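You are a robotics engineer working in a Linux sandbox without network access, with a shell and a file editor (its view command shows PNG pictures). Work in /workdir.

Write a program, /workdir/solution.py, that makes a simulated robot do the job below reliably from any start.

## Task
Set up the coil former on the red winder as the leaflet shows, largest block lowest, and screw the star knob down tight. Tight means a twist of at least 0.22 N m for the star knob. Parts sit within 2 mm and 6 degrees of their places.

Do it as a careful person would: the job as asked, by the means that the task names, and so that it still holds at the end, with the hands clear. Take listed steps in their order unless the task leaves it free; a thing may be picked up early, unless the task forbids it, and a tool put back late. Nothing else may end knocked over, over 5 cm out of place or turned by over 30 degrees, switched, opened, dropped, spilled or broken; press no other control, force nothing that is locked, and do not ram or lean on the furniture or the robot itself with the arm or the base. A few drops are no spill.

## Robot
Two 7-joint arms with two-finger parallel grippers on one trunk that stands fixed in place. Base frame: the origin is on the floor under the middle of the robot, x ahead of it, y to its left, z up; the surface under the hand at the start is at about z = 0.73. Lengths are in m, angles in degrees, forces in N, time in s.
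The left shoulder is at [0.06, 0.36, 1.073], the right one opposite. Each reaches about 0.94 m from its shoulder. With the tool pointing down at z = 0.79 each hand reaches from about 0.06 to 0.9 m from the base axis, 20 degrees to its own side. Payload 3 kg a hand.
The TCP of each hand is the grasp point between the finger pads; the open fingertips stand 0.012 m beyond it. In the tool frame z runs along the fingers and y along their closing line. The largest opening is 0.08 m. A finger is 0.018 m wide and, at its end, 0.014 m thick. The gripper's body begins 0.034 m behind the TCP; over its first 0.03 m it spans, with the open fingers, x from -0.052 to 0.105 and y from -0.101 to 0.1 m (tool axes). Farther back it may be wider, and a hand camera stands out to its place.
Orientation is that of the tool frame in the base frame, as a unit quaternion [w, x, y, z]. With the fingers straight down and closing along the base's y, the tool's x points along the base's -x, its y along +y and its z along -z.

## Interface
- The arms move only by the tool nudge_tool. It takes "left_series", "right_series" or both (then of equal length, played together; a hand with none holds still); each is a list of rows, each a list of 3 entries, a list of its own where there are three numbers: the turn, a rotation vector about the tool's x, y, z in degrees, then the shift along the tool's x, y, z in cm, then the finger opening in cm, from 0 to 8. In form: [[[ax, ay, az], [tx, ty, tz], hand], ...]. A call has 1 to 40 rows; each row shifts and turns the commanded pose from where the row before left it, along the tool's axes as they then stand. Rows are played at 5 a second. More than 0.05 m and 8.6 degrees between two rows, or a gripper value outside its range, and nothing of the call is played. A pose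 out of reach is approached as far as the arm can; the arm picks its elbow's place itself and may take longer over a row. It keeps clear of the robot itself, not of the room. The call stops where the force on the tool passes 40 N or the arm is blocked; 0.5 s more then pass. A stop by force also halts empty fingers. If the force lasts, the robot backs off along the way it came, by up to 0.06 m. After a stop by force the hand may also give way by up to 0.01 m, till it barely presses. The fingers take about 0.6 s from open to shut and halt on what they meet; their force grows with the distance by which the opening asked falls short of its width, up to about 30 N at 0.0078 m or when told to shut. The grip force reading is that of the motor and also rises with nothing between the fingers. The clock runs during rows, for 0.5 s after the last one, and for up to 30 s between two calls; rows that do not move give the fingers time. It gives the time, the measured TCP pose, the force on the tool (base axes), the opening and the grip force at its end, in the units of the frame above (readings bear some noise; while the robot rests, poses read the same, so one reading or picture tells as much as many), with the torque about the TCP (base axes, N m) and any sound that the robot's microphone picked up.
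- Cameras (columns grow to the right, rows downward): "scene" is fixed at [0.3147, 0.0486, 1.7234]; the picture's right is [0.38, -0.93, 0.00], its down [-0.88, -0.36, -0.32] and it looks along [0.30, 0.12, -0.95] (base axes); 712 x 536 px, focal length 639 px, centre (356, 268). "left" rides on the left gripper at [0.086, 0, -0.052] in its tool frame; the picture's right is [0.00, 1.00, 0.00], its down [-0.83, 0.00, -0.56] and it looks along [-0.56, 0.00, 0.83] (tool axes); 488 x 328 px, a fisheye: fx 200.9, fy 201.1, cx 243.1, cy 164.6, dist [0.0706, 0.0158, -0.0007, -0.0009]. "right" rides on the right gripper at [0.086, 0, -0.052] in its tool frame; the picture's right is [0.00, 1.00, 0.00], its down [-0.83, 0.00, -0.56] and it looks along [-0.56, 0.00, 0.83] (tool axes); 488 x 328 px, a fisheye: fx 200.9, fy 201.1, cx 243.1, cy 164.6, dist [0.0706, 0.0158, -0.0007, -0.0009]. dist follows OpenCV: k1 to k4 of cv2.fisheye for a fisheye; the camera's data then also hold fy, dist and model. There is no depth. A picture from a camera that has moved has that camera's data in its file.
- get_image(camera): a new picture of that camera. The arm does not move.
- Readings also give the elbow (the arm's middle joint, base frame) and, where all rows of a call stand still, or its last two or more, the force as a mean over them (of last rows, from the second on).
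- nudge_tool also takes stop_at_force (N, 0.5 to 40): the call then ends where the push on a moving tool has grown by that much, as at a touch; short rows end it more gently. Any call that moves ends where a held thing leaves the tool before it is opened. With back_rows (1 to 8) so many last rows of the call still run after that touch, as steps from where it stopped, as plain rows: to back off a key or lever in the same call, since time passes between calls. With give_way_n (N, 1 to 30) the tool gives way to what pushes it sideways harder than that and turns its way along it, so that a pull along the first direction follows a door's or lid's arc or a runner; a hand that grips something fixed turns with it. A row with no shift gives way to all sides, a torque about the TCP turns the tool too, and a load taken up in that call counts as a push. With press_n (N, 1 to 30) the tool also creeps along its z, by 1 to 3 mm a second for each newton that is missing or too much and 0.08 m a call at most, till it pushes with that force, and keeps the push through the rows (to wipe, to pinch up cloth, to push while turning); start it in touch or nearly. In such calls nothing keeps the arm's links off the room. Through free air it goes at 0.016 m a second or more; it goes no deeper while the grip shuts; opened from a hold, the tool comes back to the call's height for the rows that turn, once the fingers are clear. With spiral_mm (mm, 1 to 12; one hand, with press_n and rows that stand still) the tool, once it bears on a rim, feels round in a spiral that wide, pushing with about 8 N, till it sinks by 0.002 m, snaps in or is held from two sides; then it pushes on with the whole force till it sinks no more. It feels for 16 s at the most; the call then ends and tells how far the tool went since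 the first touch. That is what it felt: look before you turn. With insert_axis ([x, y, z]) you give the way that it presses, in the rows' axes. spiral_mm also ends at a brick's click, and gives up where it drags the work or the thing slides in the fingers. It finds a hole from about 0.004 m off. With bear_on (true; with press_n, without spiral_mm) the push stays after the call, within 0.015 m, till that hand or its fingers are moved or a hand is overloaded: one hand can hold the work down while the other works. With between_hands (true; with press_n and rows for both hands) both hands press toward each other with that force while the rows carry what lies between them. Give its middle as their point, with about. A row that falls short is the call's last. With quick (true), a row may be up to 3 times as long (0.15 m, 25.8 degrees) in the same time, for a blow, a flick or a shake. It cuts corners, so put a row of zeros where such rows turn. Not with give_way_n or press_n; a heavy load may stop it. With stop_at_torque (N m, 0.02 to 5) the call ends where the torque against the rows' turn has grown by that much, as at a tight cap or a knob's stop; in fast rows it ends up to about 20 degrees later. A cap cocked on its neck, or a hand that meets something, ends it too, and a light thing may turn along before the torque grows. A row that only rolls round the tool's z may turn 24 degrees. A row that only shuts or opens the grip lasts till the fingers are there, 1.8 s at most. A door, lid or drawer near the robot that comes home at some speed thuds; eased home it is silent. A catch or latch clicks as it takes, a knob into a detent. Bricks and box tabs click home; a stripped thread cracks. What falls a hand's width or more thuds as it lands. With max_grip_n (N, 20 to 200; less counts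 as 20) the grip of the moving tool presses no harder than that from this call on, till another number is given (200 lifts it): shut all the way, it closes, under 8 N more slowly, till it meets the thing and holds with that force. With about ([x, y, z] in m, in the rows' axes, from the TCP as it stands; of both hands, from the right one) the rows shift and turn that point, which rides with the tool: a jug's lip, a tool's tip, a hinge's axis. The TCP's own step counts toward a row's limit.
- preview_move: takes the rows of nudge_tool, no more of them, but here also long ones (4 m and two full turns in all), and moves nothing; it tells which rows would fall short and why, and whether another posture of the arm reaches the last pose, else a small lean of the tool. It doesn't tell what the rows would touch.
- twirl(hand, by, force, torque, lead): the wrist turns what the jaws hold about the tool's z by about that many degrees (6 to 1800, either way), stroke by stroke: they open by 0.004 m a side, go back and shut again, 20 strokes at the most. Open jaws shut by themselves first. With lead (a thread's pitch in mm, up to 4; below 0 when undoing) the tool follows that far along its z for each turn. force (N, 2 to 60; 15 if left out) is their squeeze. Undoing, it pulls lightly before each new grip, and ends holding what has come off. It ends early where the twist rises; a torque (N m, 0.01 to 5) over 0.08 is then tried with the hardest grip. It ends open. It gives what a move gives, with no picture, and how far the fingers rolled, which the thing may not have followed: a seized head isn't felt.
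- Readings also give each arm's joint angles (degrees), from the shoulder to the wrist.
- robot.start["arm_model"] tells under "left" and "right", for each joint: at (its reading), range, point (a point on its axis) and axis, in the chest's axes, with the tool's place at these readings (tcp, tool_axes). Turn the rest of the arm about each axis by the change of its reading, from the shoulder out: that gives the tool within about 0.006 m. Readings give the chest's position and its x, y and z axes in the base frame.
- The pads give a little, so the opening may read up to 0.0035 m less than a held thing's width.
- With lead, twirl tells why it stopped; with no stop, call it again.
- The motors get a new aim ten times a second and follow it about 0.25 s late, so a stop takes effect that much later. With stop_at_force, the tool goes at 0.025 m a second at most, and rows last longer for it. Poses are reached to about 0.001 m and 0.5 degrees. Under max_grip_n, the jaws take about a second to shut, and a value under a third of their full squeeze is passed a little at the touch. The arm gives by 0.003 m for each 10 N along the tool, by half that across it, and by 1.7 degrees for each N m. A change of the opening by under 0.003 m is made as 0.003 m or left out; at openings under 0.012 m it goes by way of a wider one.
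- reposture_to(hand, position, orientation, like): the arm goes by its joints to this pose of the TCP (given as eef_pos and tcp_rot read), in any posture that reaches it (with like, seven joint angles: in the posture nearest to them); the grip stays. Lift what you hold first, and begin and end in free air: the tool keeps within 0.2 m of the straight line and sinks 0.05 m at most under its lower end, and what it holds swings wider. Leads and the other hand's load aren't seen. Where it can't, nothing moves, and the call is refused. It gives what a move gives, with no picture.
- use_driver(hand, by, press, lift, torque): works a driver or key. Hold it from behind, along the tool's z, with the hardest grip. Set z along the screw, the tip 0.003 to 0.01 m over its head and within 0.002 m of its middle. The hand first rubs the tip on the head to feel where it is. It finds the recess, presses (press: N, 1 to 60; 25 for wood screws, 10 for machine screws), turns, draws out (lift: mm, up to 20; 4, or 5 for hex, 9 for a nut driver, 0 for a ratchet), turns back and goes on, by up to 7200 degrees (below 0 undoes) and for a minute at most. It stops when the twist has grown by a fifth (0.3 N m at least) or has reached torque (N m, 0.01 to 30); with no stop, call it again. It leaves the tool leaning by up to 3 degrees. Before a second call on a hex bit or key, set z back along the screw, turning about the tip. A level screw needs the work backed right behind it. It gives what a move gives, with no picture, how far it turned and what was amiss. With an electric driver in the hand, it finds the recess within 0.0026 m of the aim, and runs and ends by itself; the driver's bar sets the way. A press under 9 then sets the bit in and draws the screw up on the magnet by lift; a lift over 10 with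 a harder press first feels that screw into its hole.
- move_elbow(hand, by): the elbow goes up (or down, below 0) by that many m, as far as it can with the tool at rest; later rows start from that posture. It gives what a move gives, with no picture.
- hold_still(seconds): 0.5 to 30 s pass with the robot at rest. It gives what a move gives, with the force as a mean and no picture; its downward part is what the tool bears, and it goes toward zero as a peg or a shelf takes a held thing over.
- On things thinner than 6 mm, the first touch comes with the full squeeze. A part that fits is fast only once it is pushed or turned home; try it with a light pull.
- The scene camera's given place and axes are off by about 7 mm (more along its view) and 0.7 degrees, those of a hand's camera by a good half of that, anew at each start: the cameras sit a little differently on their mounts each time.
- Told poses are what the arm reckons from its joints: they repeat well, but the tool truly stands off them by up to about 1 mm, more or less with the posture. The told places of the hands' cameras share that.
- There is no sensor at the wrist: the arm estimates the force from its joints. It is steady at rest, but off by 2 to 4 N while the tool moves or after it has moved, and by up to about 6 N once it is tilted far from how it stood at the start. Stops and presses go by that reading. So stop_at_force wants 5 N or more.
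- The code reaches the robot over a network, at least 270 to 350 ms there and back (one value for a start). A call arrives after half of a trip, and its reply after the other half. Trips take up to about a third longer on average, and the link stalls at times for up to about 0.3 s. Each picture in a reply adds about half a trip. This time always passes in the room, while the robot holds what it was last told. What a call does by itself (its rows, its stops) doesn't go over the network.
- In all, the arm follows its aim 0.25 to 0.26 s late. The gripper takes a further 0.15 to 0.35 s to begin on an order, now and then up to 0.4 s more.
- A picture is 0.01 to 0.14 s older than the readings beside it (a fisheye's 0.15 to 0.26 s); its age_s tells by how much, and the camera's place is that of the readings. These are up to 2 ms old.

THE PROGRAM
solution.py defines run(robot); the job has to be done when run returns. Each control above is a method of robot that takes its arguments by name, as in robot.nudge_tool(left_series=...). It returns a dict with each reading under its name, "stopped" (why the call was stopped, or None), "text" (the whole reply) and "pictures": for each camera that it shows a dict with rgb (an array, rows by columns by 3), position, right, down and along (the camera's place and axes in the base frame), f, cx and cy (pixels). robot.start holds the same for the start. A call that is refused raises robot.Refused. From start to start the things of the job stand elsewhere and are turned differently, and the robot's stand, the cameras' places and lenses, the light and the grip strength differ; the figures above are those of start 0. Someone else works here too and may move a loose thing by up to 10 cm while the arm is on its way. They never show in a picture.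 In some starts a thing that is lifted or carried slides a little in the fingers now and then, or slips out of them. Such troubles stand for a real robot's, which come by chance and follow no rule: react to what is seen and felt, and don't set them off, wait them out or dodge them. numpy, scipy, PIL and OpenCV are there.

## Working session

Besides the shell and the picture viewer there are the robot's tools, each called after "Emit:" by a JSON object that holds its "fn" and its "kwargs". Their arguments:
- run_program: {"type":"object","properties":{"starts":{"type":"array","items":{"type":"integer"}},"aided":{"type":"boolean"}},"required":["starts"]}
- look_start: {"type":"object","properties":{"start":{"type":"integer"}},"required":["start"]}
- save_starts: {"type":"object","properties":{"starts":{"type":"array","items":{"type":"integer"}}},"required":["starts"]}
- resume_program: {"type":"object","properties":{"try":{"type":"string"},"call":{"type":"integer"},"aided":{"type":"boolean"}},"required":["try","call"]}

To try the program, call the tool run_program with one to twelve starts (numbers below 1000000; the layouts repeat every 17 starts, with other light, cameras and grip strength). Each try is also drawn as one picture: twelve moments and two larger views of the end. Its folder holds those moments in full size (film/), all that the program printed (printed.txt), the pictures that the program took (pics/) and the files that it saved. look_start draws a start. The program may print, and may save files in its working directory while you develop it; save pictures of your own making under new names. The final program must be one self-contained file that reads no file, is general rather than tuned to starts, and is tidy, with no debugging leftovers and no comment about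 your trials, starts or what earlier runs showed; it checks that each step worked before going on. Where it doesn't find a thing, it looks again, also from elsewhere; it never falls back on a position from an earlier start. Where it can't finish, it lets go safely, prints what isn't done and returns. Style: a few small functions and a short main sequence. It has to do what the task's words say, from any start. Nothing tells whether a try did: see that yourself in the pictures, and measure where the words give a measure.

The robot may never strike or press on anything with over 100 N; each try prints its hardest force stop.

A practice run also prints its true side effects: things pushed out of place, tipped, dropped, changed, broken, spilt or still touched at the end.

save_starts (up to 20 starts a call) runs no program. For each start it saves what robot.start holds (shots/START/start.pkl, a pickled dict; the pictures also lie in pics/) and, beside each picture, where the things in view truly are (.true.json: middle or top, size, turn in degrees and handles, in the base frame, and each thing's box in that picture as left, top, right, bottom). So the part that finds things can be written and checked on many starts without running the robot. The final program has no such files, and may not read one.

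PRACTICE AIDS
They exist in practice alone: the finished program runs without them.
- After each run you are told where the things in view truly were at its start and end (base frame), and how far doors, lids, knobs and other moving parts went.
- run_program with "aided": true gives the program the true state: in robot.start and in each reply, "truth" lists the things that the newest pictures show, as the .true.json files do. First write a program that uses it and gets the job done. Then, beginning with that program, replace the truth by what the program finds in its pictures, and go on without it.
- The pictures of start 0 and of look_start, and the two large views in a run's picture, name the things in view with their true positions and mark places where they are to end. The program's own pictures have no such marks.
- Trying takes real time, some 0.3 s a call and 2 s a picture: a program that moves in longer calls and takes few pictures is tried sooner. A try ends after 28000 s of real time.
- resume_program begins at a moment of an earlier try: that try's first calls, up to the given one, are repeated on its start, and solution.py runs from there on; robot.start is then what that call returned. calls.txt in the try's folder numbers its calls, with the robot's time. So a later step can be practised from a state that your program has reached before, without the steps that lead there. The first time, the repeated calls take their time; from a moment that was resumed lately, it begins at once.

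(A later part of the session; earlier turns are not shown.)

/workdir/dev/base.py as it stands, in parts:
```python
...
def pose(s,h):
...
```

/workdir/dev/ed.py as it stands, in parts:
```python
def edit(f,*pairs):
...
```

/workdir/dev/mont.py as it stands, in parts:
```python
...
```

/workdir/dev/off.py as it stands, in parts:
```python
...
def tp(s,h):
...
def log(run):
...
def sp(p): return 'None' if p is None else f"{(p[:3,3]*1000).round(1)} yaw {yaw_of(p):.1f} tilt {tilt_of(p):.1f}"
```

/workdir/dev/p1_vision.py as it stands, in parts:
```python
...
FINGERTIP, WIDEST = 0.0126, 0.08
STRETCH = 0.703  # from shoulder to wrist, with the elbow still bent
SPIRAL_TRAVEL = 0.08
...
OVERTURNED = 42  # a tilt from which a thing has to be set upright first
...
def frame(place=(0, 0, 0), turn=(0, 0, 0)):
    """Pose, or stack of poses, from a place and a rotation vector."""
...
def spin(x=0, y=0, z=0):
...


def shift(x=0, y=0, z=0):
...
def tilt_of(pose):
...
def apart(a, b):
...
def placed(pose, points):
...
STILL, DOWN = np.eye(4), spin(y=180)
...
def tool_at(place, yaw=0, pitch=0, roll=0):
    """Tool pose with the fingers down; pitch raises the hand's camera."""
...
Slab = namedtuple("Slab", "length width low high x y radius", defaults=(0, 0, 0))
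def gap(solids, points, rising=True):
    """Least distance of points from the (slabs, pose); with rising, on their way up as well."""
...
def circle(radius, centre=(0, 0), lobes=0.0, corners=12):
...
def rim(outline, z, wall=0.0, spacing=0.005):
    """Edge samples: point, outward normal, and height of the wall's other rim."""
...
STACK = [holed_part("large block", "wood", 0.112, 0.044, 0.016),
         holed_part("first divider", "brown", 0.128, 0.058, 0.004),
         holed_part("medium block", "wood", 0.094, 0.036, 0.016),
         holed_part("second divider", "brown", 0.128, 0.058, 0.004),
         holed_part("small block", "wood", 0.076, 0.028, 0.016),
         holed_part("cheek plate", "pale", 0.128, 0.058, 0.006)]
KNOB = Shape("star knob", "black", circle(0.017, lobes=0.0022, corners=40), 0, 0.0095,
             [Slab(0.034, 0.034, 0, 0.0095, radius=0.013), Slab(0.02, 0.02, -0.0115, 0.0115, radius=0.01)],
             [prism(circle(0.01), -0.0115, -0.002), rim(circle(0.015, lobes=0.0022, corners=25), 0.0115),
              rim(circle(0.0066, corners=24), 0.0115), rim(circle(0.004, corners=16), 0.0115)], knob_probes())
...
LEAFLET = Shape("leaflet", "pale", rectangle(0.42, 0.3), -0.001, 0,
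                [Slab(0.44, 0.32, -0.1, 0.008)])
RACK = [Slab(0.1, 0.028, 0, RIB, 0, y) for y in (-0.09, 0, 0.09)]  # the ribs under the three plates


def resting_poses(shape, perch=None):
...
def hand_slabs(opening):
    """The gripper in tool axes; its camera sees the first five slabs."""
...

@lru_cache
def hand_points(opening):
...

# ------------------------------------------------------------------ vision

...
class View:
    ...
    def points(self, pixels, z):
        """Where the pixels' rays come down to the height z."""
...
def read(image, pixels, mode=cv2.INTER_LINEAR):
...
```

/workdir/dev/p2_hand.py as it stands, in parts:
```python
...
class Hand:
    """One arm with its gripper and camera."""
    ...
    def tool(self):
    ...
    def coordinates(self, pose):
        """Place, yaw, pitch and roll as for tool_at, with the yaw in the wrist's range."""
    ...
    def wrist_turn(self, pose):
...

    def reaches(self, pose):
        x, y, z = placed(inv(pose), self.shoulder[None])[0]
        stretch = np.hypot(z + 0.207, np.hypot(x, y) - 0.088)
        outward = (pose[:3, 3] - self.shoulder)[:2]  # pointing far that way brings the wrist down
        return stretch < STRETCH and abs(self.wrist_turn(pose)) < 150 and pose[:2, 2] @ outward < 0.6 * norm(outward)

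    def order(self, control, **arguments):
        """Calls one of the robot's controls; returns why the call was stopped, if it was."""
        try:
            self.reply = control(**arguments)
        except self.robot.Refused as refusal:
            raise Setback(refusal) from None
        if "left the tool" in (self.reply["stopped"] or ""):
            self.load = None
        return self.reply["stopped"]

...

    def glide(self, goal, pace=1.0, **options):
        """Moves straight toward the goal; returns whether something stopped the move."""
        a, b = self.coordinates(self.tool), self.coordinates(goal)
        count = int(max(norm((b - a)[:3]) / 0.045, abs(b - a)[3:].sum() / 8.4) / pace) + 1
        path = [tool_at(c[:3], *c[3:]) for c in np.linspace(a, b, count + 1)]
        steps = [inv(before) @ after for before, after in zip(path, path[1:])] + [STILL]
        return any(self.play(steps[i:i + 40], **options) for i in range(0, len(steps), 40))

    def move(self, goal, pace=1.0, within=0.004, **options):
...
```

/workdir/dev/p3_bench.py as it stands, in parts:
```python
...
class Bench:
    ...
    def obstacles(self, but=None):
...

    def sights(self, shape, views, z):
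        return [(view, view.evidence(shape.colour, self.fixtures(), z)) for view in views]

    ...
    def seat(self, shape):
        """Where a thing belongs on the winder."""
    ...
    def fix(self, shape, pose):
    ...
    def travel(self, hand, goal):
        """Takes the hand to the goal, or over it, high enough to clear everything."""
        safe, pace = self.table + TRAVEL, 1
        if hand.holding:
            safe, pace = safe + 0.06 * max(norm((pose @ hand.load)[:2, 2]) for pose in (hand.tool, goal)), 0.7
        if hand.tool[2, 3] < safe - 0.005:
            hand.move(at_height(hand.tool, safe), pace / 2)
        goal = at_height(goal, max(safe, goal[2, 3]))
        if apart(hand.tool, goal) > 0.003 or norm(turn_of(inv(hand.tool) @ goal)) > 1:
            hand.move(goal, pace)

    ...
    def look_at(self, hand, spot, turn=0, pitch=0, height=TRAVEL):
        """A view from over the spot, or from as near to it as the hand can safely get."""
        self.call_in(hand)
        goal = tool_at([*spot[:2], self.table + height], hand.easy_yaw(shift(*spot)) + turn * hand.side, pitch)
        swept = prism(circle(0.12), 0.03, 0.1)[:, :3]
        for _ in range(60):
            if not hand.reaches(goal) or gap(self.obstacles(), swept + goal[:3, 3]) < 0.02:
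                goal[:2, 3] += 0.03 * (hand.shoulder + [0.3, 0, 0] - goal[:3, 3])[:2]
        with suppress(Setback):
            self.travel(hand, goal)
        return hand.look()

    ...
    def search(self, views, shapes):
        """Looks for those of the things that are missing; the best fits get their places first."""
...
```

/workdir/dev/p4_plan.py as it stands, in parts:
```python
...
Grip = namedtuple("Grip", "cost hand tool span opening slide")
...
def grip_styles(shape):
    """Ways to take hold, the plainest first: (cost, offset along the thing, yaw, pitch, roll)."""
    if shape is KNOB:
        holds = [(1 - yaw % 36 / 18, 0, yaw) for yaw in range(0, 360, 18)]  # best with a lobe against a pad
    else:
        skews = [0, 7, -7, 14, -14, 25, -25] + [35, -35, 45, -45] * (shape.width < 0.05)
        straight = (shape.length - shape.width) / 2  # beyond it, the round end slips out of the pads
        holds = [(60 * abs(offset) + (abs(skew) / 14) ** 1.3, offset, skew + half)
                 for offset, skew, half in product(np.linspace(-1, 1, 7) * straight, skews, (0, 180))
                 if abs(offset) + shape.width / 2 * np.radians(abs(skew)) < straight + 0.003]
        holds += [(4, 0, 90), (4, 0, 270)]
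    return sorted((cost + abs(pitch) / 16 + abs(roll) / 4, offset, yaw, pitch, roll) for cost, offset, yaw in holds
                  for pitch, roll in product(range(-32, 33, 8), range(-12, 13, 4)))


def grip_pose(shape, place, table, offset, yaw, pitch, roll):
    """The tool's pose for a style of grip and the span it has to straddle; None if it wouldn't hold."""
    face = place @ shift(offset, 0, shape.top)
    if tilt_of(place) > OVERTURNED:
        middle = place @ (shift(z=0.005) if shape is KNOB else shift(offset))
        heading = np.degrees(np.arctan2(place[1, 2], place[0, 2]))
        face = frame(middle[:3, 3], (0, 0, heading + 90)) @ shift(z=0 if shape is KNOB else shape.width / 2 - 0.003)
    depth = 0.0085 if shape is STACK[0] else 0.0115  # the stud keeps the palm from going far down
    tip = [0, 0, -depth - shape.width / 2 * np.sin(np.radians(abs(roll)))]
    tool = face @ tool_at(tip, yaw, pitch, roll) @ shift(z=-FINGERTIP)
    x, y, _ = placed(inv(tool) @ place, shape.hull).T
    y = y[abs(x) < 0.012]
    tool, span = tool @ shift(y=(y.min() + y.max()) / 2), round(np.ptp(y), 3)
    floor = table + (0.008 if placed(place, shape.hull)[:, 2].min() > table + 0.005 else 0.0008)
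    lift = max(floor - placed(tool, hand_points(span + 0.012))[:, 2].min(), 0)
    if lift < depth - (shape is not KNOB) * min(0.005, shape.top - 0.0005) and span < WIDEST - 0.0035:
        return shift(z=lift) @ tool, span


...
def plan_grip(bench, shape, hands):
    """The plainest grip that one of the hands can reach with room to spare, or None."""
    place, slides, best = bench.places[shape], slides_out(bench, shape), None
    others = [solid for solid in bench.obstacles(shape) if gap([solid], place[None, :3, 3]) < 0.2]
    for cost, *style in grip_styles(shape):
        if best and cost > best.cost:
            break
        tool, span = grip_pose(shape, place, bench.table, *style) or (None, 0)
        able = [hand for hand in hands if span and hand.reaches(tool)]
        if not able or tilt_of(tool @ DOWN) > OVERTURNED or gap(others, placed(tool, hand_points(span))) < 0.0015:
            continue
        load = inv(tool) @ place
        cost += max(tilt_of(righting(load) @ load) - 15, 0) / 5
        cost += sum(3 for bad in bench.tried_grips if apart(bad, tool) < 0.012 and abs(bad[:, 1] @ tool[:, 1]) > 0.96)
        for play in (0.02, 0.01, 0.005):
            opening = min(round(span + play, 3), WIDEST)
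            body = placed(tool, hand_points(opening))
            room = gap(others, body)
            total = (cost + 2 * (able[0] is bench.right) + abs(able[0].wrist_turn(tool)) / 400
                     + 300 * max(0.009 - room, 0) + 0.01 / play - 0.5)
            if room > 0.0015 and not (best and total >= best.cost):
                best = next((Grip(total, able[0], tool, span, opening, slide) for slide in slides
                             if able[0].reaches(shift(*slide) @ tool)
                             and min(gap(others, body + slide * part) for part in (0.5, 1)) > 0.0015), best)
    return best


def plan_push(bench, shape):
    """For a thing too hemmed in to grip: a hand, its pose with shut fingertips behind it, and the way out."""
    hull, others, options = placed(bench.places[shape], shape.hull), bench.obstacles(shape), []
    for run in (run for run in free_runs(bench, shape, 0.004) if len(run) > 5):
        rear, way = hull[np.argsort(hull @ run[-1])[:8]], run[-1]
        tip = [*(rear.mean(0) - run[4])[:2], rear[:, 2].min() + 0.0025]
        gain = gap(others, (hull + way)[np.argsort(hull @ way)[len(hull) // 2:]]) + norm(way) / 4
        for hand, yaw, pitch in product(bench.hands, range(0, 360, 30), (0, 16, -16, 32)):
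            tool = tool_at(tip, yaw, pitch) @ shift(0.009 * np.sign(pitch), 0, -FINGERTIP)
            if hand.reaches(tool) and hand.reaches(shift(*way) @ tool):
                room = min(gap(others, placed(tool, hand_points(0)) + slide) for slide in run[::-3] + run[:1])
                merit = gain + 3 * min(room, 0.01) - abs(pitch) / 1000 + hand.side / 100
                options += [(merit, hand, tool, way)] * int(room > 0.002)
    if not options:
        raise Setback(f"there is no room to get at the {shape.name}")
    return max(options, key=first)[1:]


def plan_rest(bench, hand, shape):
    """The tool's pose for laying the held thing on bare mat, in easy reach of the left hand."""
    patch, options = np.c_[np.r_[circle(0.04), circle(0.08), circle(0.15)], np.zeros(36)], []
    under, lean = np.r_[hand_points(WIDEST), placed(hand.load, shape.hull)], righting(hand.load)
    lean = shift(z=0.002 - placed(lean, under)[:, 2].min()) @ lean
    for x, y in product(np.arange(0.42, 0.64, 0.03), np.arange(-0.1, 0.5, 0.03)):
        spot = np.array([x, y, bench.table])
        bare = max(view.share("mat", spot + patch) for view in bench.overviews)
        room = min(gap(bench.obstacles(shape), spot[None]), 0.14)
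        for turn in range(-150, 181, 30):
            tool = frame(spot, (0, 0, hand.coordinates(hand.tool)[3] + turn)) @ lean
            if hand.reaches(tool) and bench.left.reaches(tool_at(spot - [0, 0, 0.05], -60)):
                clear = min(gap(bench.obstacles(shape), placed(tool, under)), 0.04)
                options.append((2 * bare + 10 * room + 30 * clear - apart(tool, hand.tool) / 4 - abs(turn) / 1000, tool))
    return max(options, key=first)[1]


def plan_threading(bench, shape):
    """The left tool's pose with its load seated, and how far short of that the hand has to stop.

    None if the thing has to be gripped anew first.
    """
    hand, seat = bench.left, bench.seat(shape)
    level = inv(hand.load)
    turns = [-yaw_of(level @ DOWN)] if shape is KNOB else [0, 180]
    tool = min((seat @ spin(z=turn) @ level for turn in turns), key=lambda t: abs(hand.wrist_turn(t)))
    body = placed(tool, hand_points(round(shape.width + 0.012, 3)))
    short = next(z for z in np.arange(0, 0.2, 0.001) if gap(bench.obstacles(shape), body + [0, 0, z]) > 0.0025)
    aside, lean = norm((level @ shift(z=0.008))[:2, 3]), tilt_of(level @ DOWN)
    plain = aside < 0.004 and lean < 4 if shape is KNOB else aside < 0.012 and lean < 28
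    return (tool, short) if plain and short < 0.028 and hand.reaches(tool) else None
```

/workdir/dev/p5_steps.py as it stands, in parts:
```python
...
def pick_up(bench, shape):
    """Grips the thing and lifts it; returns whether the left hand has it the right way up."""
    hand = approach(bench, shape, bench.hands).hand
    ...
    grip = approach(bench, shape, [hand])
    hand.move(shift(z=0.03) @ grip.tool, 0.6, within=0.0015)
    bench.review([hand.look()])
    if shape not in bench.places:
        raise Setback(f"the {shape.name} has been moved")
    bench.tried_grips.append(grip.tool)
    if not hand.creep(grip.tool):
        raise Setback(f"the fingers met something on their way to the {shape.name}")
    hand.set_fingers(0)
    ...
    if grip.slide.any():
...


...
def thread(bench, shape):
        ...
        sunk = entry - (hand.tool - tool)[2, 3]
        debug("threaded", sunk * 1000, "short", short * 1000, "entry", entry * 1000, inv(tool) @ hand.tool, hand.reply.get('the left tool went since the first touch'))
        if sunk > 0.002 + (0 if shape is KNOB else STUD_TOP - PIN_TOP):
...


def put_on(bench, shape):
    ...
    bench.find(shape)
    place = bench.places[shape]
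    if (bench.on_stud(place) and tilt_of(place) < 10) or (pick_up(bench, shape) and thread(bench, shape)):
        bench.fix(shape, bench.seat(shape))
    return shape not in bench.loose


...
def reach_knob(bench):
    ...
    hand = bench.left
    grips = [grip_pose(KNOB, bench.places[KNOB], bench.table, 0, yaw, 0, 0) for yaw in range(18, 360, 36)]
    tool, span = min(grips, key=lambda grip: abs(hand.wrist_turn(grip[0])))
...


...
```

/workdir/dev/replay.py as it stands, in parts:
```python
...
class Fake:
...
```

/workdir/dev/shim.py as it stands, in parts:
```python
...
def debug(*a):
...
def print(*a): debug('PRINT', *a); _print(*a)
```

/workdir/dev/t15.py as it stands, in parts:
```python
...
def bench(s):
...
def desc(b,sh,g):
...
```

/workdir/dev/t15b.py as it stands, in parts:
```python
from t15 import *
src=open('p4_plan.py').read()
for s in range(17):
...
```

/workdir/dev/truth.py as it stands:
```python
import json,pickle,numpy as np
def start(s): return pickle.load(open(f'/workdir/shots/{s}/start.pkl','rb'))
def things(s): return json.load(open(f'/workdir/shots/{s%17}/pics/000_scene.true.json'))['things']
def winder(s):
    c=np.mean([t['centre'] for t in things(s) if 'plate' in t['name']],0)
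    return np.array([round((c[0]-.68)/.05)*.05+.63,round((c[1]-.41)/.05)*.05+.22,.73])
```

```bash
cd /workdir; echo == 25; grep -v -E '^[0-9]+ +(seat|threaded)' runs/024_start25/debug.txt | cut -c1-150 | grep -A22 -m1 -B1 "confirm cheek" ; echo == 27;  grep -E 'likeliest|push|missed|grip left' runs/024_start27/debug.txt | cut -c1-130 | awk '$1>125' | uniq -f1 -w 12;  echo == 19;  grep -E 'likeliest|push|missed|get at' runs/024_start19/debug.txt | cut -c1-130 | grep -v "divider 0.[0-5]"
```

```text
== 25
203 grip left 5.51 [0.877 0.451 0.755 -114 23.9 -4.08] 0.08 [0 0 0]
205 confirm cheek plate 0.965 (875.7 467.7 745.2 y-89.2 t0.1)
205 grip left 5.01 [0.875 0.449 0.752 -114 31.9 -0.073] 0.08 [0 0 0]
209    t=569.6 nudge_tool: stopped in row 4 (left hand): the arm was blocked; the commanded pose is now the measured one 
209 PRINT Trying again: the fingers met something on their way to the cheek plate.
216 likeliest cheek plate 0.991 (876.0 467.5 745.0 y-89.3 t0.1)
216 grip left 5.52 [0.875 0.474 0.755 -114 24 -3.94] 0.08 [0 0 0]
219 PRINT Trying again: the left hand fell short.
225 likeliest cheek plate 0.981 (875.9 467.4 745.1 y-89.2 t0.0)
225 grip left 5.52 [0.875 0.474 0.755 -114 24 -3.97] 0.08 [0 0 0]
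228 PRINT Trying again: the left hand fell short.
234 likeliest cheek plate 0.988 (875.8 467.3 745.2 y-89.1 t0.0)
234 grip left 5.52 [0.875 0.473 0.755 -114 24 -3.97] 0.08 [0 0 0]
237 PRINT Trying again: the left hand fell short.
243 likeliest cheek plate 0.993 (875.9 467.3 745.1 y-89.2 t0.1)
243 grip left 5.52 [0.875 0.473 0.755 -114 23.9 -4] 0.08 [0 0 0]
246 PRINT Trying again: the left hand fell short.
252 likeliest cheek plate 0.995 (876.0 467.5 745.0 y-89.3 t0.1)
252 grip left 5.52 [0.875 0.474 0.755 -114 24 -3.94] 0.08 [0 0 0]
255 PRINT Trying again: the left hand fell short.
261 likeliest cheek plate 0.987 (875.9 467.6 745.1 y-89.2 t0.0)
261 grip left 5.52 [0.875 0.474 0.755 -114 24 -3.95] 0.08 [0 0 0]
264 PRINT Trying again: the left hand fell short.
270 likeliest cheek plate 0.985 (875.9 467.4 745.2 y-89.1 t0.0)
== 27
141 grip left 0.139 [0.695 0.414 0.75 -95.6 -0.2 -0.061] 0.078 [0 0 0]
160 likeliest second divider 0.875 (663.2 421.7 741.8 y-89.8 t20.5)
160 push left [0.711 0.427 0.765 0 -0 -0] [-0.085 -0 0]
172 likeliest second divider 0.89 (660.9 421.6 740.7 y-90.1 t18.1)
172 push left [0.709 0.422 0.763 0 -0 -0] [-0.085 0 0]
184 likeliest second divider 0.888 (655.5 421.7 739.7 y-90.1 t16.5)
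184 push left [0.704 0.419 0.761 0 -0 -0] [-0.085 0 0]
196 likeliest second divider 0.877 (650.5 421.6 739.3 y-90.1 t14.9)
196 push left [0.699 0.412 0.76 -150 -0 -0] [-0.085 0 0]
208 likeliest second divider 0.832 (645.5 421.7 735.4 y-90.0 t8.1)
208 push left [0.679 0.491 0.751 -30 0 0] [-0.06 -0.06 0]
220 likeliest second divider 0.883 (632.6 404.6 734.6 y-85.7 t6.0)
220 push left [0.672 0.338 0.75 -60 -0 -0] [-0.064 0.055 0]
232 likeliest second divider 0.862 (624.5 418.4 734.9 y-91.7 t7.9)
232 grip left 4.43 [0.624 0.418 0.743 -91.7 -0.072 0.136] 0.068 [0 0 0]
238 PRINT Trying again: the fingers missed the second divider.
246 likeliest second divider 0.876 (621.0 419.1 731.5 y-91.8 t0.0)
246 grip left 1.97 [0.621 0.431 0.743 -91.8 -0.048 -0.003] 0.068 [0 0 0]
252 PRINT Trying again: the fingers missed the second divider.
260 likeliest second divider 0.893 (620.6 419.3 731.4 y-91.9 t0.1)
260 grip left 2.56 [0.62 0.406 0.744 -91.9 7.89 -0.035] 0.068 [0 0 0]
267 PRINT Trying again: the fingers missed the second divider.
275 likeliest second divider 0.875 (620.7 419.2 731.6 y-92.0 t0.0)
275 push left [0.665 0.419 0.747 0 16 -0] [-0.085 0.003 0]
287 likeliest second divider 0.894 (620.9 419.2 731.6 y-92.1 t0.0)
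287 grip left 1.33 [0.621 0.419 0.743 -92.1 -0.007 0.021] 0.068 [0 0 0]
293 PRINT Trying again: the fingers missed the second divider.
== 19
84 likeliest first divider 0.769 (666.0 255.1 744.6 y-88.5 t0.1)
84 push left [0.715 0.253 0.762 -60 -0 -0] [-0.085 -0.002 0]
96 likeliest first divider 0.783 (664.5 254.7 744.6 y-90.2 t0.1)
96 push left [0.713 0.25 0.762 -60 -0 -0] [-0.085 0 0]
108 likeliest first divider 0.736 (660.0 255.1 744.3 y-90.2 t3.3)
114 likeliest first divider 0.703 (711.4 258.0 744.7 y-88.8 t16.3)
114 PRINT Trying again: there is no room to get at the first divider.
120 likeliest first divider 0.636 (710.7 258.2 744.1 y-89.0 t15.0)
132 likeliest first divider 0.641 (710.8 258.6 743.5 y-88.6 t21.5)
138 push left [0.759 0.256 0.767 0 -0 -0] [-0.03 -0.001 0]
150 likeliest first divider 0.658 (710.8 258.6 743.4 y-88.9 t21.4)
162 likeliest first divider 0.632 (710.7 258.5 743.2 y-88.8 t21.1)
168 likeliest first divider 0.612 (715.0 256.9 744.9 y-88.8 t0.2)
168 push left [0.759 0.255 0.767 0 -0 -0] [-0.03 -0.001 0]
180 likeliest first divider 0.66 (710.8 258.4 743.0 y-88.9 t21.9)
192 likeliest first divider 0.637 (710.7 258.5 743.4 y-88.7 t21.7)
198 push left [0.758 0.262 0.767 0 -0 -0] [-0.03 -0.001 0]
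210 likeliest first divider 0.663 (710.6 258.6 743.5 y-88.8 t20.2)
222 likeliest first divider 0.636 (710.5 258.8 743.2 y-88.7 t20.8)
228 likeliest first divider 0.605 (715.6 257.3 744.9 y-88.7 t0.2)
228 push left [0.759 0.247 0.767 0 -0 -0] [-0.03 -0.001 0]
240 likeliest first divider 0.658 (710.8 258.5 743.2 y-88.9 t21.6)
252 likeliest first divider 0.65 (710.6 258.5 743.7 y-88.8 t18.0)
258 likeliest first divider 0.607 (715.0 257.3 744.9 y-88.6 t0.2)
258 push left [0.757 0.212 0.766 30 -0 -0] [-0.029 0.007 0]
270 likeliest first divider 0.639 (705.2 260.6 742.8 y-90.5 t17.5)
282 likeliest first divider 0.651 (705.3 260.5 742.6 y-90.4 t17.8)
288 push left [0.753 0.259 0.764 -150 -0 -0] [-0.025 0 0]
300 likeliest first divider 0.657 (702.1 260.3 742.2 y-89.9 t16.6)
306 likeliest first divider 0.655 (702.5 259.6 743.0 y-90.2 t11.4)
312 push left [0.702 0.344 0.754 0 -0 -0] [0 -0.07 -0]
324 likeliest first divider 0.636 (690.4 196.2 741.3 y-97.9 t11.2)
336 likeliest first divider 0.646 (690.8 196.0 740.2 y-97.9 t12.9)
342 PRINT Trying again: there is no room to get at the first divider.
```

```bash
cd /workdir/dev; python3 show.py 024_start25 206 209 50; python3 show.py 024_start25 217 219 50; cat > t37.py <<'E'
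from replay import *
L=log('024_start25');h=Hand(Fake('024_start25'),'left')
def st(p):
    x,y,z=placed(inv(p),h.shoulder[None])[0];return np.hypot(z+.207,np.hypot(x,y)-.088)
for i in (204,206,207,209,217,218,219):
    r=L[i][2];print(i,r['left_joint angles'],round(st(tp(r,'left')),4), r['text'][:0])
print(L[219][2]['text'][:700])
print([j['range'] for j in L[0][2]['arm_model']['left']['joints']] if 'joints' in L[0][2]['arm_model']['left'] else L[0][2]['arm_model']['left'].keys())
print(st(tool_at([.875,.449,.752],-114,32,0)),st(tool_at([.875,.474,.755],-114,24,-4)),st(tool_at([.875,.474,.925],-114,24,-4)))
E
python3 t37.py
```

```text
206 nudge l 3 [-0.17 -0.11 -0.16]  565.0 [875.  449.2 924.5] yaw -113.9 tilt 32.1 F [0.2, 1.6, -1.6] M [-0.01, 0.29, 0.2] 0.0795 
207 nudge l 7 [-7.58 -0.08 12.11]  567.5 [874.6 449.1 780.5] yaw -114.1 tilt 31.7 F [0.0, 1.4, 0.0] M [-0.06, 0.32, -0.16] 0.0795 
208 get_image 
209 nudge l 12 [-1.5  -0.    2.46] {'stop_at_force': 8} 569.6 [875.  449.3 776.3] yaw -114.1 tilt 31.7 F [-0.7, 0.9, -0.6] M [0.03, 0.24, -0.02] 0.0795 stopped in row 4 (left hand): the arm was blocked;
217 nudge l 28 [-2.68  1.4   1.77]  597.9 [838.3 461.6 937.9] yaw 38.5 tilt 5.2 F [-1.6, -0.6, 0.3] M [-0.02, 0.01, -0.02] 0.0795 
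218 nudge l 22 [-2.07  2.2   1.23]  598.9 [837.6 461.4 938.9] yaw 37.7 tilt 5.3 F [-1.4, 0.0, -0.1] M [-0.13, 0.01, -0.05] 0.0795 
219 nudge l 22 [-2.12  2.26  1.32]  600.1 [836.7 460.6 939. ] yaw 35.7 tilt 5.6 F [-0.6, 0.0, -0.1] M [-0.13, 0.18, -0.04] 0.0795 
204 [-7.3, 54.4, 6.7, 61.4, -30.7, 52.9, -103.0] 0.6844 
206 [-2.0, 54.6, 1.1, 61.4, -37.0, 54.9, -96.1] 0.6838 
207 [-1.5, 70.3, -0.9, 53.7, -38.3, 48.1, -91.6] 0.6973 
209 [-1.5, 71.1, -1.0, 52.9, -38.2, 48.1, -91.6] 0.6985 
217 [-6.7, 69.6, -4.5, 25.8, 6.0, 89.6, 29.7] 0.7193 
218 [-6.8, 71.1, -4.6, 22.9, 6.0, 91.1, 29.0] 0.7191 
219 [-6.7, 69.8, -4.3, 25.4, 5.8, 90.2, 27.0] 0.719 
time: 600.1
left_eef_pos: [0.8367, 0.4606, 0.939]
left_tcp_rot: [-0.048, -0.306, 0.951, -0.007]
left_contact_force: [-0.6, 0.0, -0.1]
left_moment: [-0.13, 0.18, -0.04]
left_width: 0.0795
left_gripper_force: 0.1
left_joint angles: [-6.7, 69.8, -4.3, 25.4, 5.8, 90.2, 27.0]
left_elbow: [0.382, 0.4041, 1.1049]
left hand out of reach, approached as far as the arm can: row 1 (row 1: the arm is stretched; short by 0.003 m and 5.0 degrees)
right_eef_pos: [0.3498, -0.4999, 1.0497]
right_tcp_rot: [0.0, 0.0, 1.0, 0.0]
right_contact_force: [1.2, -1.5, 0.1]
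right_moment: [0.23, 0.2, -0.16]
right_width: 0.08
right_gripper_force: 0.0
right_joint angles: [-3.0, -43.4, -21.8, 158.5, -16.5, 63.8, -11.6]
right
dict_keys(['at', 'range', 'point', 'axis', 'slides', 'tcp', 'tool_axes'])
0.7027714207718903 0.6996931325889101 0.6839131118761818
```

```bash
cd /workdir; grep -H "blocked" runs/*/debug.txt | cut -c1-140; cd dev; python3 - <<'E'
from off import *
L=log('024_start25');print(L[209][2]['stopped']);t=L[209][2]['text'];print([l for l in t.split('\n') if not l.startswith(('left_','right_','chest'))])
E
```

```text
runs/024_start25/debug.txt:209    t=569.6 nudge_tool: stopped in row 4 (left hand): the arm was blocked; the commanded pose is now the measu
stopped in row 4 (left hand): the arm was blocked; the commanded pose is now the measured one
['time: 569.6', "left joints allow a turn about the tool's z of: [120.0, -230.0]", 'the left forearm leant on something, up to 12 N', 'stops so far: 1', 'stopped in row 4 (left hand): the arm was blocked; the commanded pose is now the measured one']
```

```bash
cd /workdir/dev; cat > notes.py <<'E'
"""notes.py glob: unusual lines in the replies"""
from off import *
import re,collections
C=collections.Counter()
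for d in sorted(glob.glob(f'/workdir/runs/{sys.argv[1]}/log2.pkl')):
    run=d.split('/')[-2]
    for i,(n,kw,r) in enumerate(log(run)):
        if isinstance(r,dict):
            for l in r.get('text','').split('\n'):
                if l.startswith(('left_','right_','chest','time')): continue
                C[re.sub(r'-?[\d.]+','#',l)[:90]]+=1
                if 'leant' in l or 'touch' in l and 'first touch' not in l or 'struck' in l: print(run,i,l,r.get('left_joint angles'),r.get('left_eef_pos'))
for k,v in C.most_common(): print(v,k)
E
python3 notes.py '0*'
```

```text
024_start25 209 the left forearm leant on something, up to 12 N [-1.5, 71.1, -1.0, 52.9, -38.2, 48.1, -91.6] [0.875, 0.4493, 0.7763]
8542 left joints allow a turn about the tool's z of: [#, #]
3915 taken
354 right joints allow a turn about the tool's z of: [#, #]
190 stops so far: #, the hardest at # N
130 the left tool went since the first touch: [#, #, #]
82 stopped in row # (left hand): it sank and bears again, or is held from two sides; the comm
79 fingers rolled: #
79 strokes: #
69 stops so far: #
42 stopped in row # (left hand): the force on the tool changed by as much as was asked; the c
38 heard: thud
36 left hand out of reach, approached as far as the arm can: row # (row #: the arm is stretch
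27 stopped: the twist at the wrist rose to the torque asked for
9 stopped in row # (left hand): the held thing left the tool; the commanded pose is now the 
3 left hand out of reach, approached as far as the arm can: row # (row #: the arm would meet
2 heard: thud, thud
2 stopped in row # (left hand): the force on the tool passed its limit at # N (the readings 
1 the left forearm leant on something, up to # N
1 stopped in row # (left hand): the arm was blocked; the commanded pose is now the measured 
```

```bash
cd /workdir/dev; cat > t38.py <<'E'
from replay import *
def fk(st,side,q):
    m=st['arm_model'][side];T=np.eye(4);out=[]
    C=frame(st['chest position'])
    for at,p,a,qq in zip(m['at'],m['point'],m['axis'],q):
        out.append((placed(C@T,np.array([p]))[0],T[:3,:3]@a))
        T=T@frame(p,np.array(a)*(qq-at))@frame(-np.array(p))
    return out
for run in ['024_start25','024_start19','024_start18']:
  L=log(run);F=Fake(run);E={}
  for side in ('left','right'):
    h=Hand(F,side)
    for i,(n,kw,r) in enumerate(L):
        if n!='nudge_tool' or side+'_series' not in kw: continue
        t=tp(r,side)
        if t[2,3]>.8 or tilt_of(t@DOWN)<10: continue
        J=fk(L[0][2],side,r[side+'_joint angles']);ax=t[:3,:3].T@J[5][1]
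        o=[]
        for up in (0,.3,.5,.8):
            x,y,_=placed(inv(t),(h.shoulder+[0,0,up])[None])[0];o.append((np.degrees(np.arctan2(ax[1],ax[0])-np.arctan2(y,x))+180)%360-180)
        if np.round(t[:2,3],2).tobytes() in E: continue
        E[np.round(t[:2,3],2).tobytes()]=1
        print(run,i,side,h.coordinates(t),np.round(o),J[5][0],J[5][1])
E
python3 t38.py
```

```text
024_start25 140 left [  0.82   0.38   0.77 -95.91 -11.77   2.74] [ 93.  97.  99. 103.] [0.75 0.42 0.98] [-0.06  0.98 -0.19]
024_start25 142 left [  0.82   0.39   0.74 -96.14 -11.82   2.14] [ 93.  97.  99. 103.] [0.75 0.42 0.95] [-0.07  0.98 -0.19]
024_start25 144 left [  0.82   0.35   0.75 -95.96 -11.83   2.32] [ 93.  97. 100. 103.] [0.75 0.39 0.95] [-0.02  0.98 -0.2 ]
024_start25 149 left [  0.51  -0.04   0.78 -96.13 -15.82   1.85] [ 94. 102. 108. 117.] [0.45 0.07 0.97] [ 0.59  0.76 -0.25]
024_start25 207 left [   0.87    0.45    0.78 -114.07   31.67    0.21] [104.  92.  83.  71.] [0.75 0.38 0.96] [0.32 0.79 0.53]
024_start25 209 left [   0.88    0.45    0.78 -114.07   31.67    0.21] [104.  91.  83.  71.] [0.75 0.38 0.95] [0.32 0.79 0.53]
024_start18 83 left [  0.72   0.5    0.78 -76.88  -0.13 -10.36] [103. 103. 103. 103.] [0.6  0.49 0.97] [0.02 1.   0.04]
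024_start18 175 left [  0.63   0.35   0.78 -92.62   3.83  10.32] [103. 101. 100.  99.] [0.58 0.35 1.  ] [0.27 0.96 0.02]
024_start18 179 left [  0.62   0.35   0.75 -92.48   4.09  10.07] [104. 102. 101.  99.] [0.58 0.36 0.97] [0.28 0.96 0.03]
024_start18 195 left [  0.55   0.23   0.78  12.24 -23.96   4.02] [175. 163. 148. 107.] [0.49 0.31 0.98] [ 0.87 -0.3   0.39]
024_start18 206 left [  0.42   0.11   0.78  -2.55 -23.94   1.8 ] [106.  86.  66.  34.] [0.3  0.2  0.95] [0.83 0.44 0.34]
024_start18 285 left [  0.58   0.14   0.78  41.97 -24.02  -0.44] [124. 111. 102.  90.] [0.48 0.16 0.98] [0.89 0.26 0.37]
024_start18 293 left [  0.48   0.05   0.78  42.16 -24.14  -1.99] [111.  98.  90.  81.] [0.39 0.07 0.99] [0.89 0.27 0.36]
```

```bash
cd /workdir/dev; python3 - <<'E'
from ed import edit
edit('p1_vision.py',(("@lru_cache","# ------------------------------------------------------------------ vision"),'''def surface(slab):
    spans = [(slab.x - slab.length / 2, slab.x + slab.length / 2),
             (slab.y - slab.width / 2, slab.y + slab.width / 2), (slab.low, slab.high)]
    spacing = 0.009 if slab.high > -0.05 else 0.02
    grid = np.array(list(product(*(np.linspace(a, b, int((b - a) / spacing) + 2) for a, b in spans))))
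    return grid[((grid == grid.min(0)) | (grid == grid.max(0))).any(1)]


@lru_cache
def hand_points(opening):
    return np.vstack([surface(slab) for slab in hand_slabs(opening)])


WRIST = surface(Slab(0.11, 0.205, -0.26, -0.155, 0.088, -0.04))  # tool axes, with x turned toward the elbow


'''),("""  # the ribs under the three plates
""","""  # the ribs under the three plates
BOARD = Slab(0.1, 0.224, 0, 0.007)
"""))
edit('p2_hand.py',('''    def order(self''','''    def body(self, pose, opening):
        """Points all over the gripper and the wrist, with the tool at that pose."""
        x, y, _ = placed(inv(pose), self.shoulder[None] + [0, 0, 0.3])[0]
        wrist = pose @ spin(z=np.degrees(np.arctan2(y, x)) + 6 * self.side)
        return np.r_[placed(pose, hand_points(opening)), placed(wrist, WRIST)]

    def order(self'''),
(('    def glide(','        steps = [inv'),'''    def path(self, goal, pace=1.0):
        a, b = self.coordinates(self.tool), self.coordinates(goal)
        count = int(max(norm((b - a)[:3]) / 0.045, abs(b - a)[3:].sum() / 8.4) / pace) + 1
        return [tool_at(c[:3], *c[3:]) for c in np.linspace(a, b, count + 1)]

    def glide(self, goal, pace=1.0, **options):
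        """Moves straight toward the goal; returns whether something stopped the move."""
        path = self.path(goal, pace)
'''))
edit('p3_bench.py',("""        if apart(hand.tool, goal) > 0.003 or""","""        if not all(map(hand.reaches, hand.path(goal)[1:-1])):
            inward = shift(*(hand.shoulder - hand.tool[:3, 3])[:2] / 8)
            hand.move(inward @ hand.tool, pace)
            hand.move(inward @ goal, pace)
        if apart(hand.tool, goal) > 0.003 or"""),
("    def sights(",'''    def floor(self, points):
        """How low fingertips may go at these places."""
        below = points * [1, 1, 0]
        over_board = gap([([BOARD], pose) for _, pose in self.rack], below) < 0.006
        return self.table + over_board * BOARD.high + 0.0008

    def sights('''))
edit('p4_plan.py',("def grip_pose(shape, place, table, offset","def grip_pose(bench, shape, offset"),
("""    face = place @ shift(offset, 0, shape.top)
""","""    place = bench.places[shape]
    face = place @ shift(offset, 0, shape.top)
"""),
(("    floor = table + (","    if lift <"),"""    points = hand_points(span + 0.012)
    lift = max(bench.floor(placed(tool, points[points[:, 2] > 0.01])) - placed(tool, points)[:, 2].min(), 0)
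"""),
("grip_pose(shape, place, bench.table, *style)","grip_pose(bench, shape, *style)"),
("body = placed(tool, hand_points(opening))","body = able[0].body(tool, opening)"),
("""        tip = [*(rear.mean(0) - run[4])[:2], rear[:, 2].min() + 0.0025]
""","""        tip = rear.mean(0) - run[4]
        tip[2] = bench.floor(np.vstack([tip + run + [*side, 0] for side in circle(0.012)])) + 0.0012
        if tip[2] > rear[:, 2].max() - 0.0005:
            continue
"""),
("hull[np.argsort(hull @ run[-1])[:8]], run[-1]","hull[np.argsort(hull @ run[-1])[:12]], run[-1]"),
("placed(tool, hand_points(0)) + slide","hand.body(tool, 0) + slide"),
("gap(bench.obstacles(shape), placed(tool, under)), 0.04)","gap(bench.obstacles(shape), hand.body(tool, WIDEST)), 0.04)"),
("body = placed(tool, hand_points(round(shape.width + 0.012, 3)))","body = hand.body(tool, round(shape.width + 0.012, 3))"))
edit('p5_steps.py',("grip_pose(KNOB, bench.places[KNOB], bench.table, 0,","grip_pose(bench, KNOB, 0,"))
E
cp a.txt a0.txt; python3 t15.py > a.txt; diff <(sed 's/ [0-9.]*$//' a0.txt) <(sed 's/ [0-9.]*$//' a.txt)
```

```text
2a3
> 0 first divider l c0.3 off0 sk-0 p-0 r-0 o78 room8 sl[0. 0.]
27a29
> 6 second divider l c0.3 off0 sk0 p-0 r-0 o78 room8 sl[0. 0.]
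30c32
< 7 first divider l c0.8 off0 sk0 p-0 r-0 o68 room9 sl[0. 0.]
---
> 7 first divider l c0.8 off0 sk0 p-0 r-0 o68 room8 sl[0. 0.]
34c36,37
< 8 cheek plate l c5.5 off13 sk-25 p24 r-4 o80 room10 sl[0. 0.]
---
> 8 second divider l c0.3 off-0 sk-0 p0 r-0 o78 room8 sl[0. 0.]
> 8 cheek plate NONE
41c44
< 10 cheek plate l c3.2 off1 sk-14 p16 r-4 o80 room13 sl[0. 0.]
---
> 10 cheek plate l c4.2 off-1 sk25 p-16 r-4 o80 room13 sl[0. 0.]
43c46
< 11 first divider l c0.8 off0 sk0 p-0 r-0 o68 room8 sl[0. 0.]
---
> 11 first divider l c0.8 off0 sk0 p-0 r-0 o78 room7 sl[0. 0.]
```

```bash
cd /workdir/dev; cat > t39.py <<'E'
from t15 import *
G=plan_grip.__globals__
box=G['WRIST']
cyl=placed(shift(0.088,0,-0.207)@spin(x=90),np.vstack([rim(circle(r),z,spacing=.02)[:,:3] for r,z in [(.05,z) for z in np.arange(-.06,.13,.02)]+[(.045,.132),(.025,.132),(.008,.132)]]))
import re
def ev(b,h,t):
    o=[]
    for W in (box,cyl):
        G['WRIST']=W;o.append(round(1000*gap(b.obstacles(STACK[5]),h.body(t,.08)[-len(W):])))
    return o
for lay in (8,10,3,2):
    b=bench(lay)
    for s in STACK[:5]: b.fix(s,b.seat(s))
    if lay==8: print('contact',ev(b,b.left,tool_at([.875,.4493,.7763],-114,31.7)))
    for f in sorted(glob.glob('/workdir/runs/*/debug.txt')):
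        if int(f.split('start')[1].split('/')[0])%17==lay:
            T=open(f).read().split('\n')
            for i,l in enumerate(T):
                if 'confirm cheek' in l and 'grip left' in T[i+1]:
                    c=list(map(float,re.search(r'\[(.*?)\]',T[i+1]).group(1).split()));print(lay,f.split('/')[3],c,ev(b,b.left,tool_at(c[:3],*c[3:])))
    G['WRIST']=cyl;print(lay,desc(b,STACK[5],plan_grip(b,STACK[5],b.hands)))
    if lay==8:
        for cost,*st in grip_styles(STACK[5]):
            g=grip_pose(b,STACK[5],*st)
            if g and b.left.reaches(g[0]) and gap(b.obstacles(STACK[5]),placed(g[0],hand_points(.08)))>.001 and cost<8: print(round(cost,1),np.round(st,3),b.left.coordinates(g[0])[3:],ev(b,b.left,g[0]))
        try: h,t,w=plan_push(b,STACK[5]);print(h.coordinates(t),w)
        except Setback as e: print(e)
E
python3 t39.py
```

```text
contact [-7, -5]
8 014_start42 [0.875, 0.463, 0.754, -114.0, 24.0, -4.0] [-11, -1]
8 024_start25 [0.875, 0.449, 0.752, -114.0, 31.9, -0.073] [-21, -15]
8 NONE
5.3 [ -0.01 -25.    24.    -4.  ] [-114.52   23.94   -3.98] [-8, 1]
5.3 [ -0.01 155.   -24.     4.  ] [ 65.48 -23.94   3.98] [-8, 1]
5.3 [  0.01 -25.    24.    -4.  ] [-114.52   23.94   -3.98] [-10, -1]
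5.3 [  0.01 155.   -24.     4.  ] [ 65.48 -23.94   3.98] [-10, -1]
5.5 [  0.02 -25.    32.     0.  ] [-114.53   31.94    0.02] [-23, -15]
6.0 [  0.02 -25.    24.    -4.  ] [-114.52   23.94   -3.98] [-12, -10]
6.0 [  0.02 155.   -24.     4.  ] [ 65.48 -23.94   3.98] [-12, -10]
there is no room to get at the cheek plate
10 016_start44 [0.864, 0.402, 0.754, -106.0, 16.0, -4.0] [1, 10]
10 l c3.2 off1 sk-14 p16 r-4 o80 room12 sl[0. 0.]
3 016_start37 [0.872, 0.405, 0.753, -107.0, 24.0, -4.0] [-8, 0]
3 022_start20 [0.872, 0.405, 0.754, -107.0, 23.9, -3.98] [-7, 0]
3 l c4.3 off1 sk-25 p16 r-4 o80 room13 sl[0. 0.]
2 014_start36 [0.82, 0.26, 0.751, -90.0, -0.0, -4.0] [40, 47]
2 017_start19 [0.818, 0.26, 0.755, -90.2, -0.0, -8.0] [36, 45]
2 022_start19 [0.819, 0.26, 0.755, -90.3, -0.059, -7.98] [36, 45]
2 l c4.3 off1 sk-25 p16 r-4 o80 room10 sl[0. 0.]
```

```bash
cd /workdir/dev; cat > t40.py <<'E'
from t15 import *
G=plan_grip.__globals__
cyl=placed(shift(0.088,0,-0.207)@spin(x=90),np.vstack([rim(circle(r),z,spacing=.02)[:,:3] for r,z in [(.05,z) for z in np.arange(-.06,.13,.02)]+[(.045,.132),(.025,.132),(.008,.132)]]))
G['WRIST']=cyl
for lay in (8,3):
    b=bench(lay);h=b.left
    def st(p):
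        x,y,z=placed(inv(p),h.shoulder[None])[0];return np.hypot(z+.207,np.hypot(x,y)-.088)
    for s in STACK[:5]: b.fix(s,b.seat(s))
    print(sp(b.places[LEAFLET]),h.shoulder)
    o=[]
    for sk,p,r in product((-25,-20,-14,-7,0,7,14,20,25),range(-40,41,8),range(-12,13,2)):
        g=grip_pose(b,STACK[5],0,sk,p,r)
        if g and st(g[0])<.716:
            a,w=gap(b.obstacles(STACK[5]),placed(g[0],hand_points(.08))),gap(b.obstacles(STACK[5]),h.body(g[0],.08)[-len(cyl):])
            if a>0 and w>-.005: o.append((round(st(g[0]),4),sk,p,r,round(a*1000),round(w*1000),g[1]))
    for x in sorted(o)[:26]: print(*x)
E
python3 t40.py; python3 - <<'E'
import sys;sys.path.insert(0,'/workdir/dev')
from off import *
print(np.array([log(d.split('/')[-2])[0][2]['chest position'] for d in sorted(glob.glob('/workdir/runs/016*/log2.pkl'))]).T*1000)
E
```

```text
[985.2 138.3 864.5] yaw -106.2 tilt 60.0 [0.06 0.36 1.07]
0.7056 -20 24 -4 12 2 0.071
0.7094 -25 16 -4 10 14 0.075
0.7113 -20 24 -2 12 4 0.071
0.7116 -25 24 0 11 2 0.076
0.7121 -14 24 -4 13 5 0.066
0.7127 -20 16 -4 12 13 0.069
0.7149 -25 16 -2 11 13 0.075
[1044.1  234.3  870.2] yaw -90.8 tilt 58.6 [0.06 0.36 1.07]
0.6978 -20 24 -4 11 3 0.071
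0.702 -25 16 -4 13 15 0.075
0.7033 -20 24 -2 12 3 0.071
0.7036 -25 24 0 12 2 0.076
0.7041 -14 24 -4 11 4 0.066
0.7052 -20 16 -4 12 14 0.069
0.7074 -25 16 -2 13 14 0.075
0.7086 -25 24 2 14 5 0.076
0.7089 -25 8 -6 12 31 0.075
0.7092 -20 24 0 12 5 0.07
0.71 -20 8 -6 13 31 0.069
0.7101 -14 16 -4 12 14 0.066
0.7101 -14 24 -2 12 5 0.066
0.711 -20 16 -2 13 14 0.069
0.7115 -14 8 -6 12 30 0.065
0.7122 -7 24 -4 11 5 0.062
0.713 -25 16 0 13 14 0.074
0.7134 -7 8 -6 12 29 0.062
0.7136 25 -8 -6 13 55 0.075
0.7137 -25 24 4 14 4 0.075
0.7141 25 -16 -4 13 71 0.075
0.7142 -25 8 -4 13 31 0.075
0.7145 -20 24 2 14 5 0.07
0.7153 -7 16 -4 12 13 0.062
0.7153 20 -8 -6 13 57 0.069
0.7156 -20 8 -4 13 30 0.069
[[  -0.1   -0.1    0.     0.     0.    -0.1    0.    -0.1   -0.     0.    -0.     0.1]
 [   0.2    0.1    0.1    0.2   -0.1    0.1    0.1    0.1   -0.1   -0.2   -0.1    0. ]
 [1072.9 1073.  1073.  1072.9 1073.2 1073.2 1072.9 1072.9 1072.9 1072.9 1072.8 1073. ]]
```

```bash
cd /workdir/dev; python3 - <<'E'
from ed import edit
edit('p1_vision.py',(("def surface(","# ------------------------------------------------------------------ vision"),'''@lru_cache
def hand_points(opening):
    points = []
    for s in hand_slabs(opening):
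        spans = [(s.x - s.length / 2, s.x + s.length / 2), (s.y - s.width / 2, s.y + s.width / 2),
                 (s.low, s.high)]
        spacing = 0.009 if s.high > -0.05 else 0.02
        grid = np.array(list(product(*(np.linspace(a, b, int((b - a) / spacing) + 2) for a, b in spans))))
        points.append(grid[((grid == grid.min(0)) | (grid == grid.max(0))).any(1)])
    return np.vstack(points)


# The drum of the wrist joint, in tool axes with x turned toward the elbow.
WRIST = placed(shift(0.088, 0, -0.207) @ spin(x=90), np.array(
    [[*point, z] for z in np.linspace(-0.06, 0.13, 9) for point in (*circle(0.05), *circle(0.022))]))


'''),("STRETCH = 0.703  # from shoulder to wrist, with the elbow still bent","STRETCH = 0.711  # from shoulder to wrist, with the elbow still a little bent"))
edit('p2_hand.py',(("    def reaches(","    def body("),'''    def spare_reach(self, pose):
        x, y, z = placed(inv(pose), self.shoulder[None])[0]
        return STRETCH - np.hypot(z + 0.207, np.hypot(x, y) - 0.088)

    def reaches(self, pose, spare=0.0):
        outward = (pose[:3, 3] - self.shoulder)[:2]  # pointing far that way brings the wrist down
        return (self.spare_reach(pose) > spare and abs(self.wrist_turn(pose)) < 150
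                and pose[:2, 2] @ outward < 0.6 * norm(outward))

'''))
edit('p3_bench.py',("if not hand.reaches(goal) or","if not hand.reaches(goal, 0.01) or"))
edit('p4_plan.py',("14, -14, 25, -25]","14, -14, 20, -20, 25, -25]"),
("""        if not able or tilt_of(tool @ DOWN) > OVERTURNED or gap(others, placed(tool, hand_points(span))) < 0.0015:
""","""        if not hand or tilt_of(tool @ DOWN) > OVERTURNED or gap(others, hand.body(tool, span)) < 0.0015:
"""),
("able = [hand for hand in hands if span and hand.reaches(tool)]","hand = next((hand for hand in hands if span and hand.reaches(tool)), None)"),
("""        cost += sum(3 for bad""","""        cost += 2 * (hand is bench.right) + abs(hand.wrist_turn(tool)) / 400 + max(2 - 200 * hand.spare_reach(tool), 0)
        cost += sum(3 for bad"""),
(("            body = able[0].body","    return best\n"),"""            body = hand.body(tool, opening)
            room = gap(others, body)
            total = cost + 300 * max(0.009 - room, 0) + 0.01 / play - 0.5
            if room > 0.0015 and not (best and total >= best.cost):
                best = next((Grip(total, hand, tool, span, opening, slide) for slide in slides
                             if hand.reaches(shift(*slide) @ tool)
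                             and min(gap(others, body + slide * part) for part in (0.5, 1)) > 0.0015), best)
"""),
(("        tip = rear.mean(0) - run[4]","        for hand, yaw, pitch in product(bench.hands"),"""        tip = rear.mean(0) - run[4]
        track = np.vstack([tip + run + [*side, 0] for side in circle(0.012)])
        tip[2] = max(bench.floor(track) + 0.0012, hull[:, 2].min() + 0.0025)
        gain = gap(others, (hull + way)[np.argsort(hull @ way)[len(hull) // 2:]]) + (norm(way) - way[0]) / 4
"""),
("            if hand.reaches(tool) and hand.reaches(shift(*way) @ tool):","            if tip[2] < rear[:, 2].max() and hand.reaches(tool) and hand.reaches(shift(*way) @ tool):"))
edit('p5_steps.py',("""    hand.move(shift(z=0.03) @ grip.tool, 0.6, within=0.0015)
""","""    bench.tried_grips.append(grip.tool)
    hand.move(shift(z=0.03) @ grip.tool, 0.6, within=0.0015)
"""),("""    bench.tried_grips.append(grip.tool)
    if not hand.creep""","""    if not hand.creep"""))
E
python3 t15.py > a.txt; diff <(sed 's/ [0-9.]*$//' a0.txt) <(sed 's/ [0-9.]*$//' a.txt) | grep '^[<>]' | grep -v 'c0\.'; ./build.sh; sed -n '/^def plan_push/,/^def plan_rest/p' p4_plan.py
```

```text
< 2 cheek plate l c4.3 off1 sk-25 p16 r-4 o80 room10 sl[0. 0.]
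> 2 cheek plate l c4.2 off1 sk-20 p24 r-4 o80 room10 sl[0. 0.]
< 3 medium block l c4.5 off10 sk7 p32 r-0 o60 room5 sl[0. 0.]
> 3 medium block l c4.7 off10 sk7 p32 r-0 o60 room5 sl[0. 0.]
< 3 cheek plate l c4.3 off1 sk-25 p16 r-4 o80 room13 sl[0. 0.]
> 3 cheek plate l c4.5 off1 sk-25 p16 r-4 o80 room13 sl[0. 0.]
< 8 cheek plate l c5.5 off13 sk-25 p24 r-4 o80 room10 sl[0. 0.]
> 8 cheek plate l c6.0 off1 sk-25 p16 r-4 o80 room10 sl[0. 0.]
< 10 cheek plate l c3.2 off1 sk-14 p16 r-4 o80 room13 sl[0. 0.]
< 11 large block l c3.2 off0 sk-25 p16 r0 o80 room11 sl[0. 0.]
> 10 cheek plate l c3.2 off1 sk-14 p16 r-4 o80 room12 sl[0. 0.]
> 11 large block l c3.3 off11 sk-25 p-0 r0 o78 room8 sl[0. 0.]
< 11 star knob l c1.2 off-1 sk-54 p0 r-4 o56 room13 sl[0. 0.]
< 12 large block l c1.8 off-11 sk-7 p-8 r0 o67 room12 sl[0. 0.]
> 12 large block l c2.0 off-11 sk-7 p-8 r0 o67 room12 sl[0. 0.]
1200 ../solution.py
unused [] long [882]
def plan_push(bench, shape):
    """For a thing too hemmed in to grip: a hand, its pose with shut fingertips behind it, and the way out."""
    hull, others, options = placed(bench.places[shape], shape.hull), bench.obstacles(shape), []
    for run in (run for run in free_runs(bench, shape, 0.004) if len(run) > 5):
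        rear, way = hull[np.argsort(hull @ run[-1])[:12]], run[-1]
        tip = rear.mean(0) - run[4]
        track = np.vstack([tip + run + [*side, 0] for side in circle(0.012)])
        tip[2] = max(bench.floor(track) + 0.0012, hull[:, 2].min() + 0.0025)
        gain = gap(others, (hull + way)[np.argsort(hull @ way)[len(hull) // 2:]]) + (norm(way) - way[0]) / 4
        for hand, yaw, pitch in product(bench.hands, range(0, 360, 30), (0, 16, -16, 32)):
            tool = tool_at(tip, yaw, pitch) @ shift(0.009 * np.sign(pitch), 0, -FINGERTIP)
            if tip[2] < rear[:, 2].max() and hand.reaches(tool) and hand.reaches(shift(*way) @ tool):
                room = min(gap(others, hand.body(tool, 0) + slide) for slide in run[::-3] + run[:1])
                merit = gain + 3 * min(room, 0.01) - abs(pitch) / 1000 + hand.side / 100
                options += [(merit, hand, tool, way)] * int(room > 0.002)
    if not options:
        raise Setback(f"there is no room to get at the {shape.name}")
    return max(options, key=first)[1:]


def plan_rest(bench, hand, shape):
```

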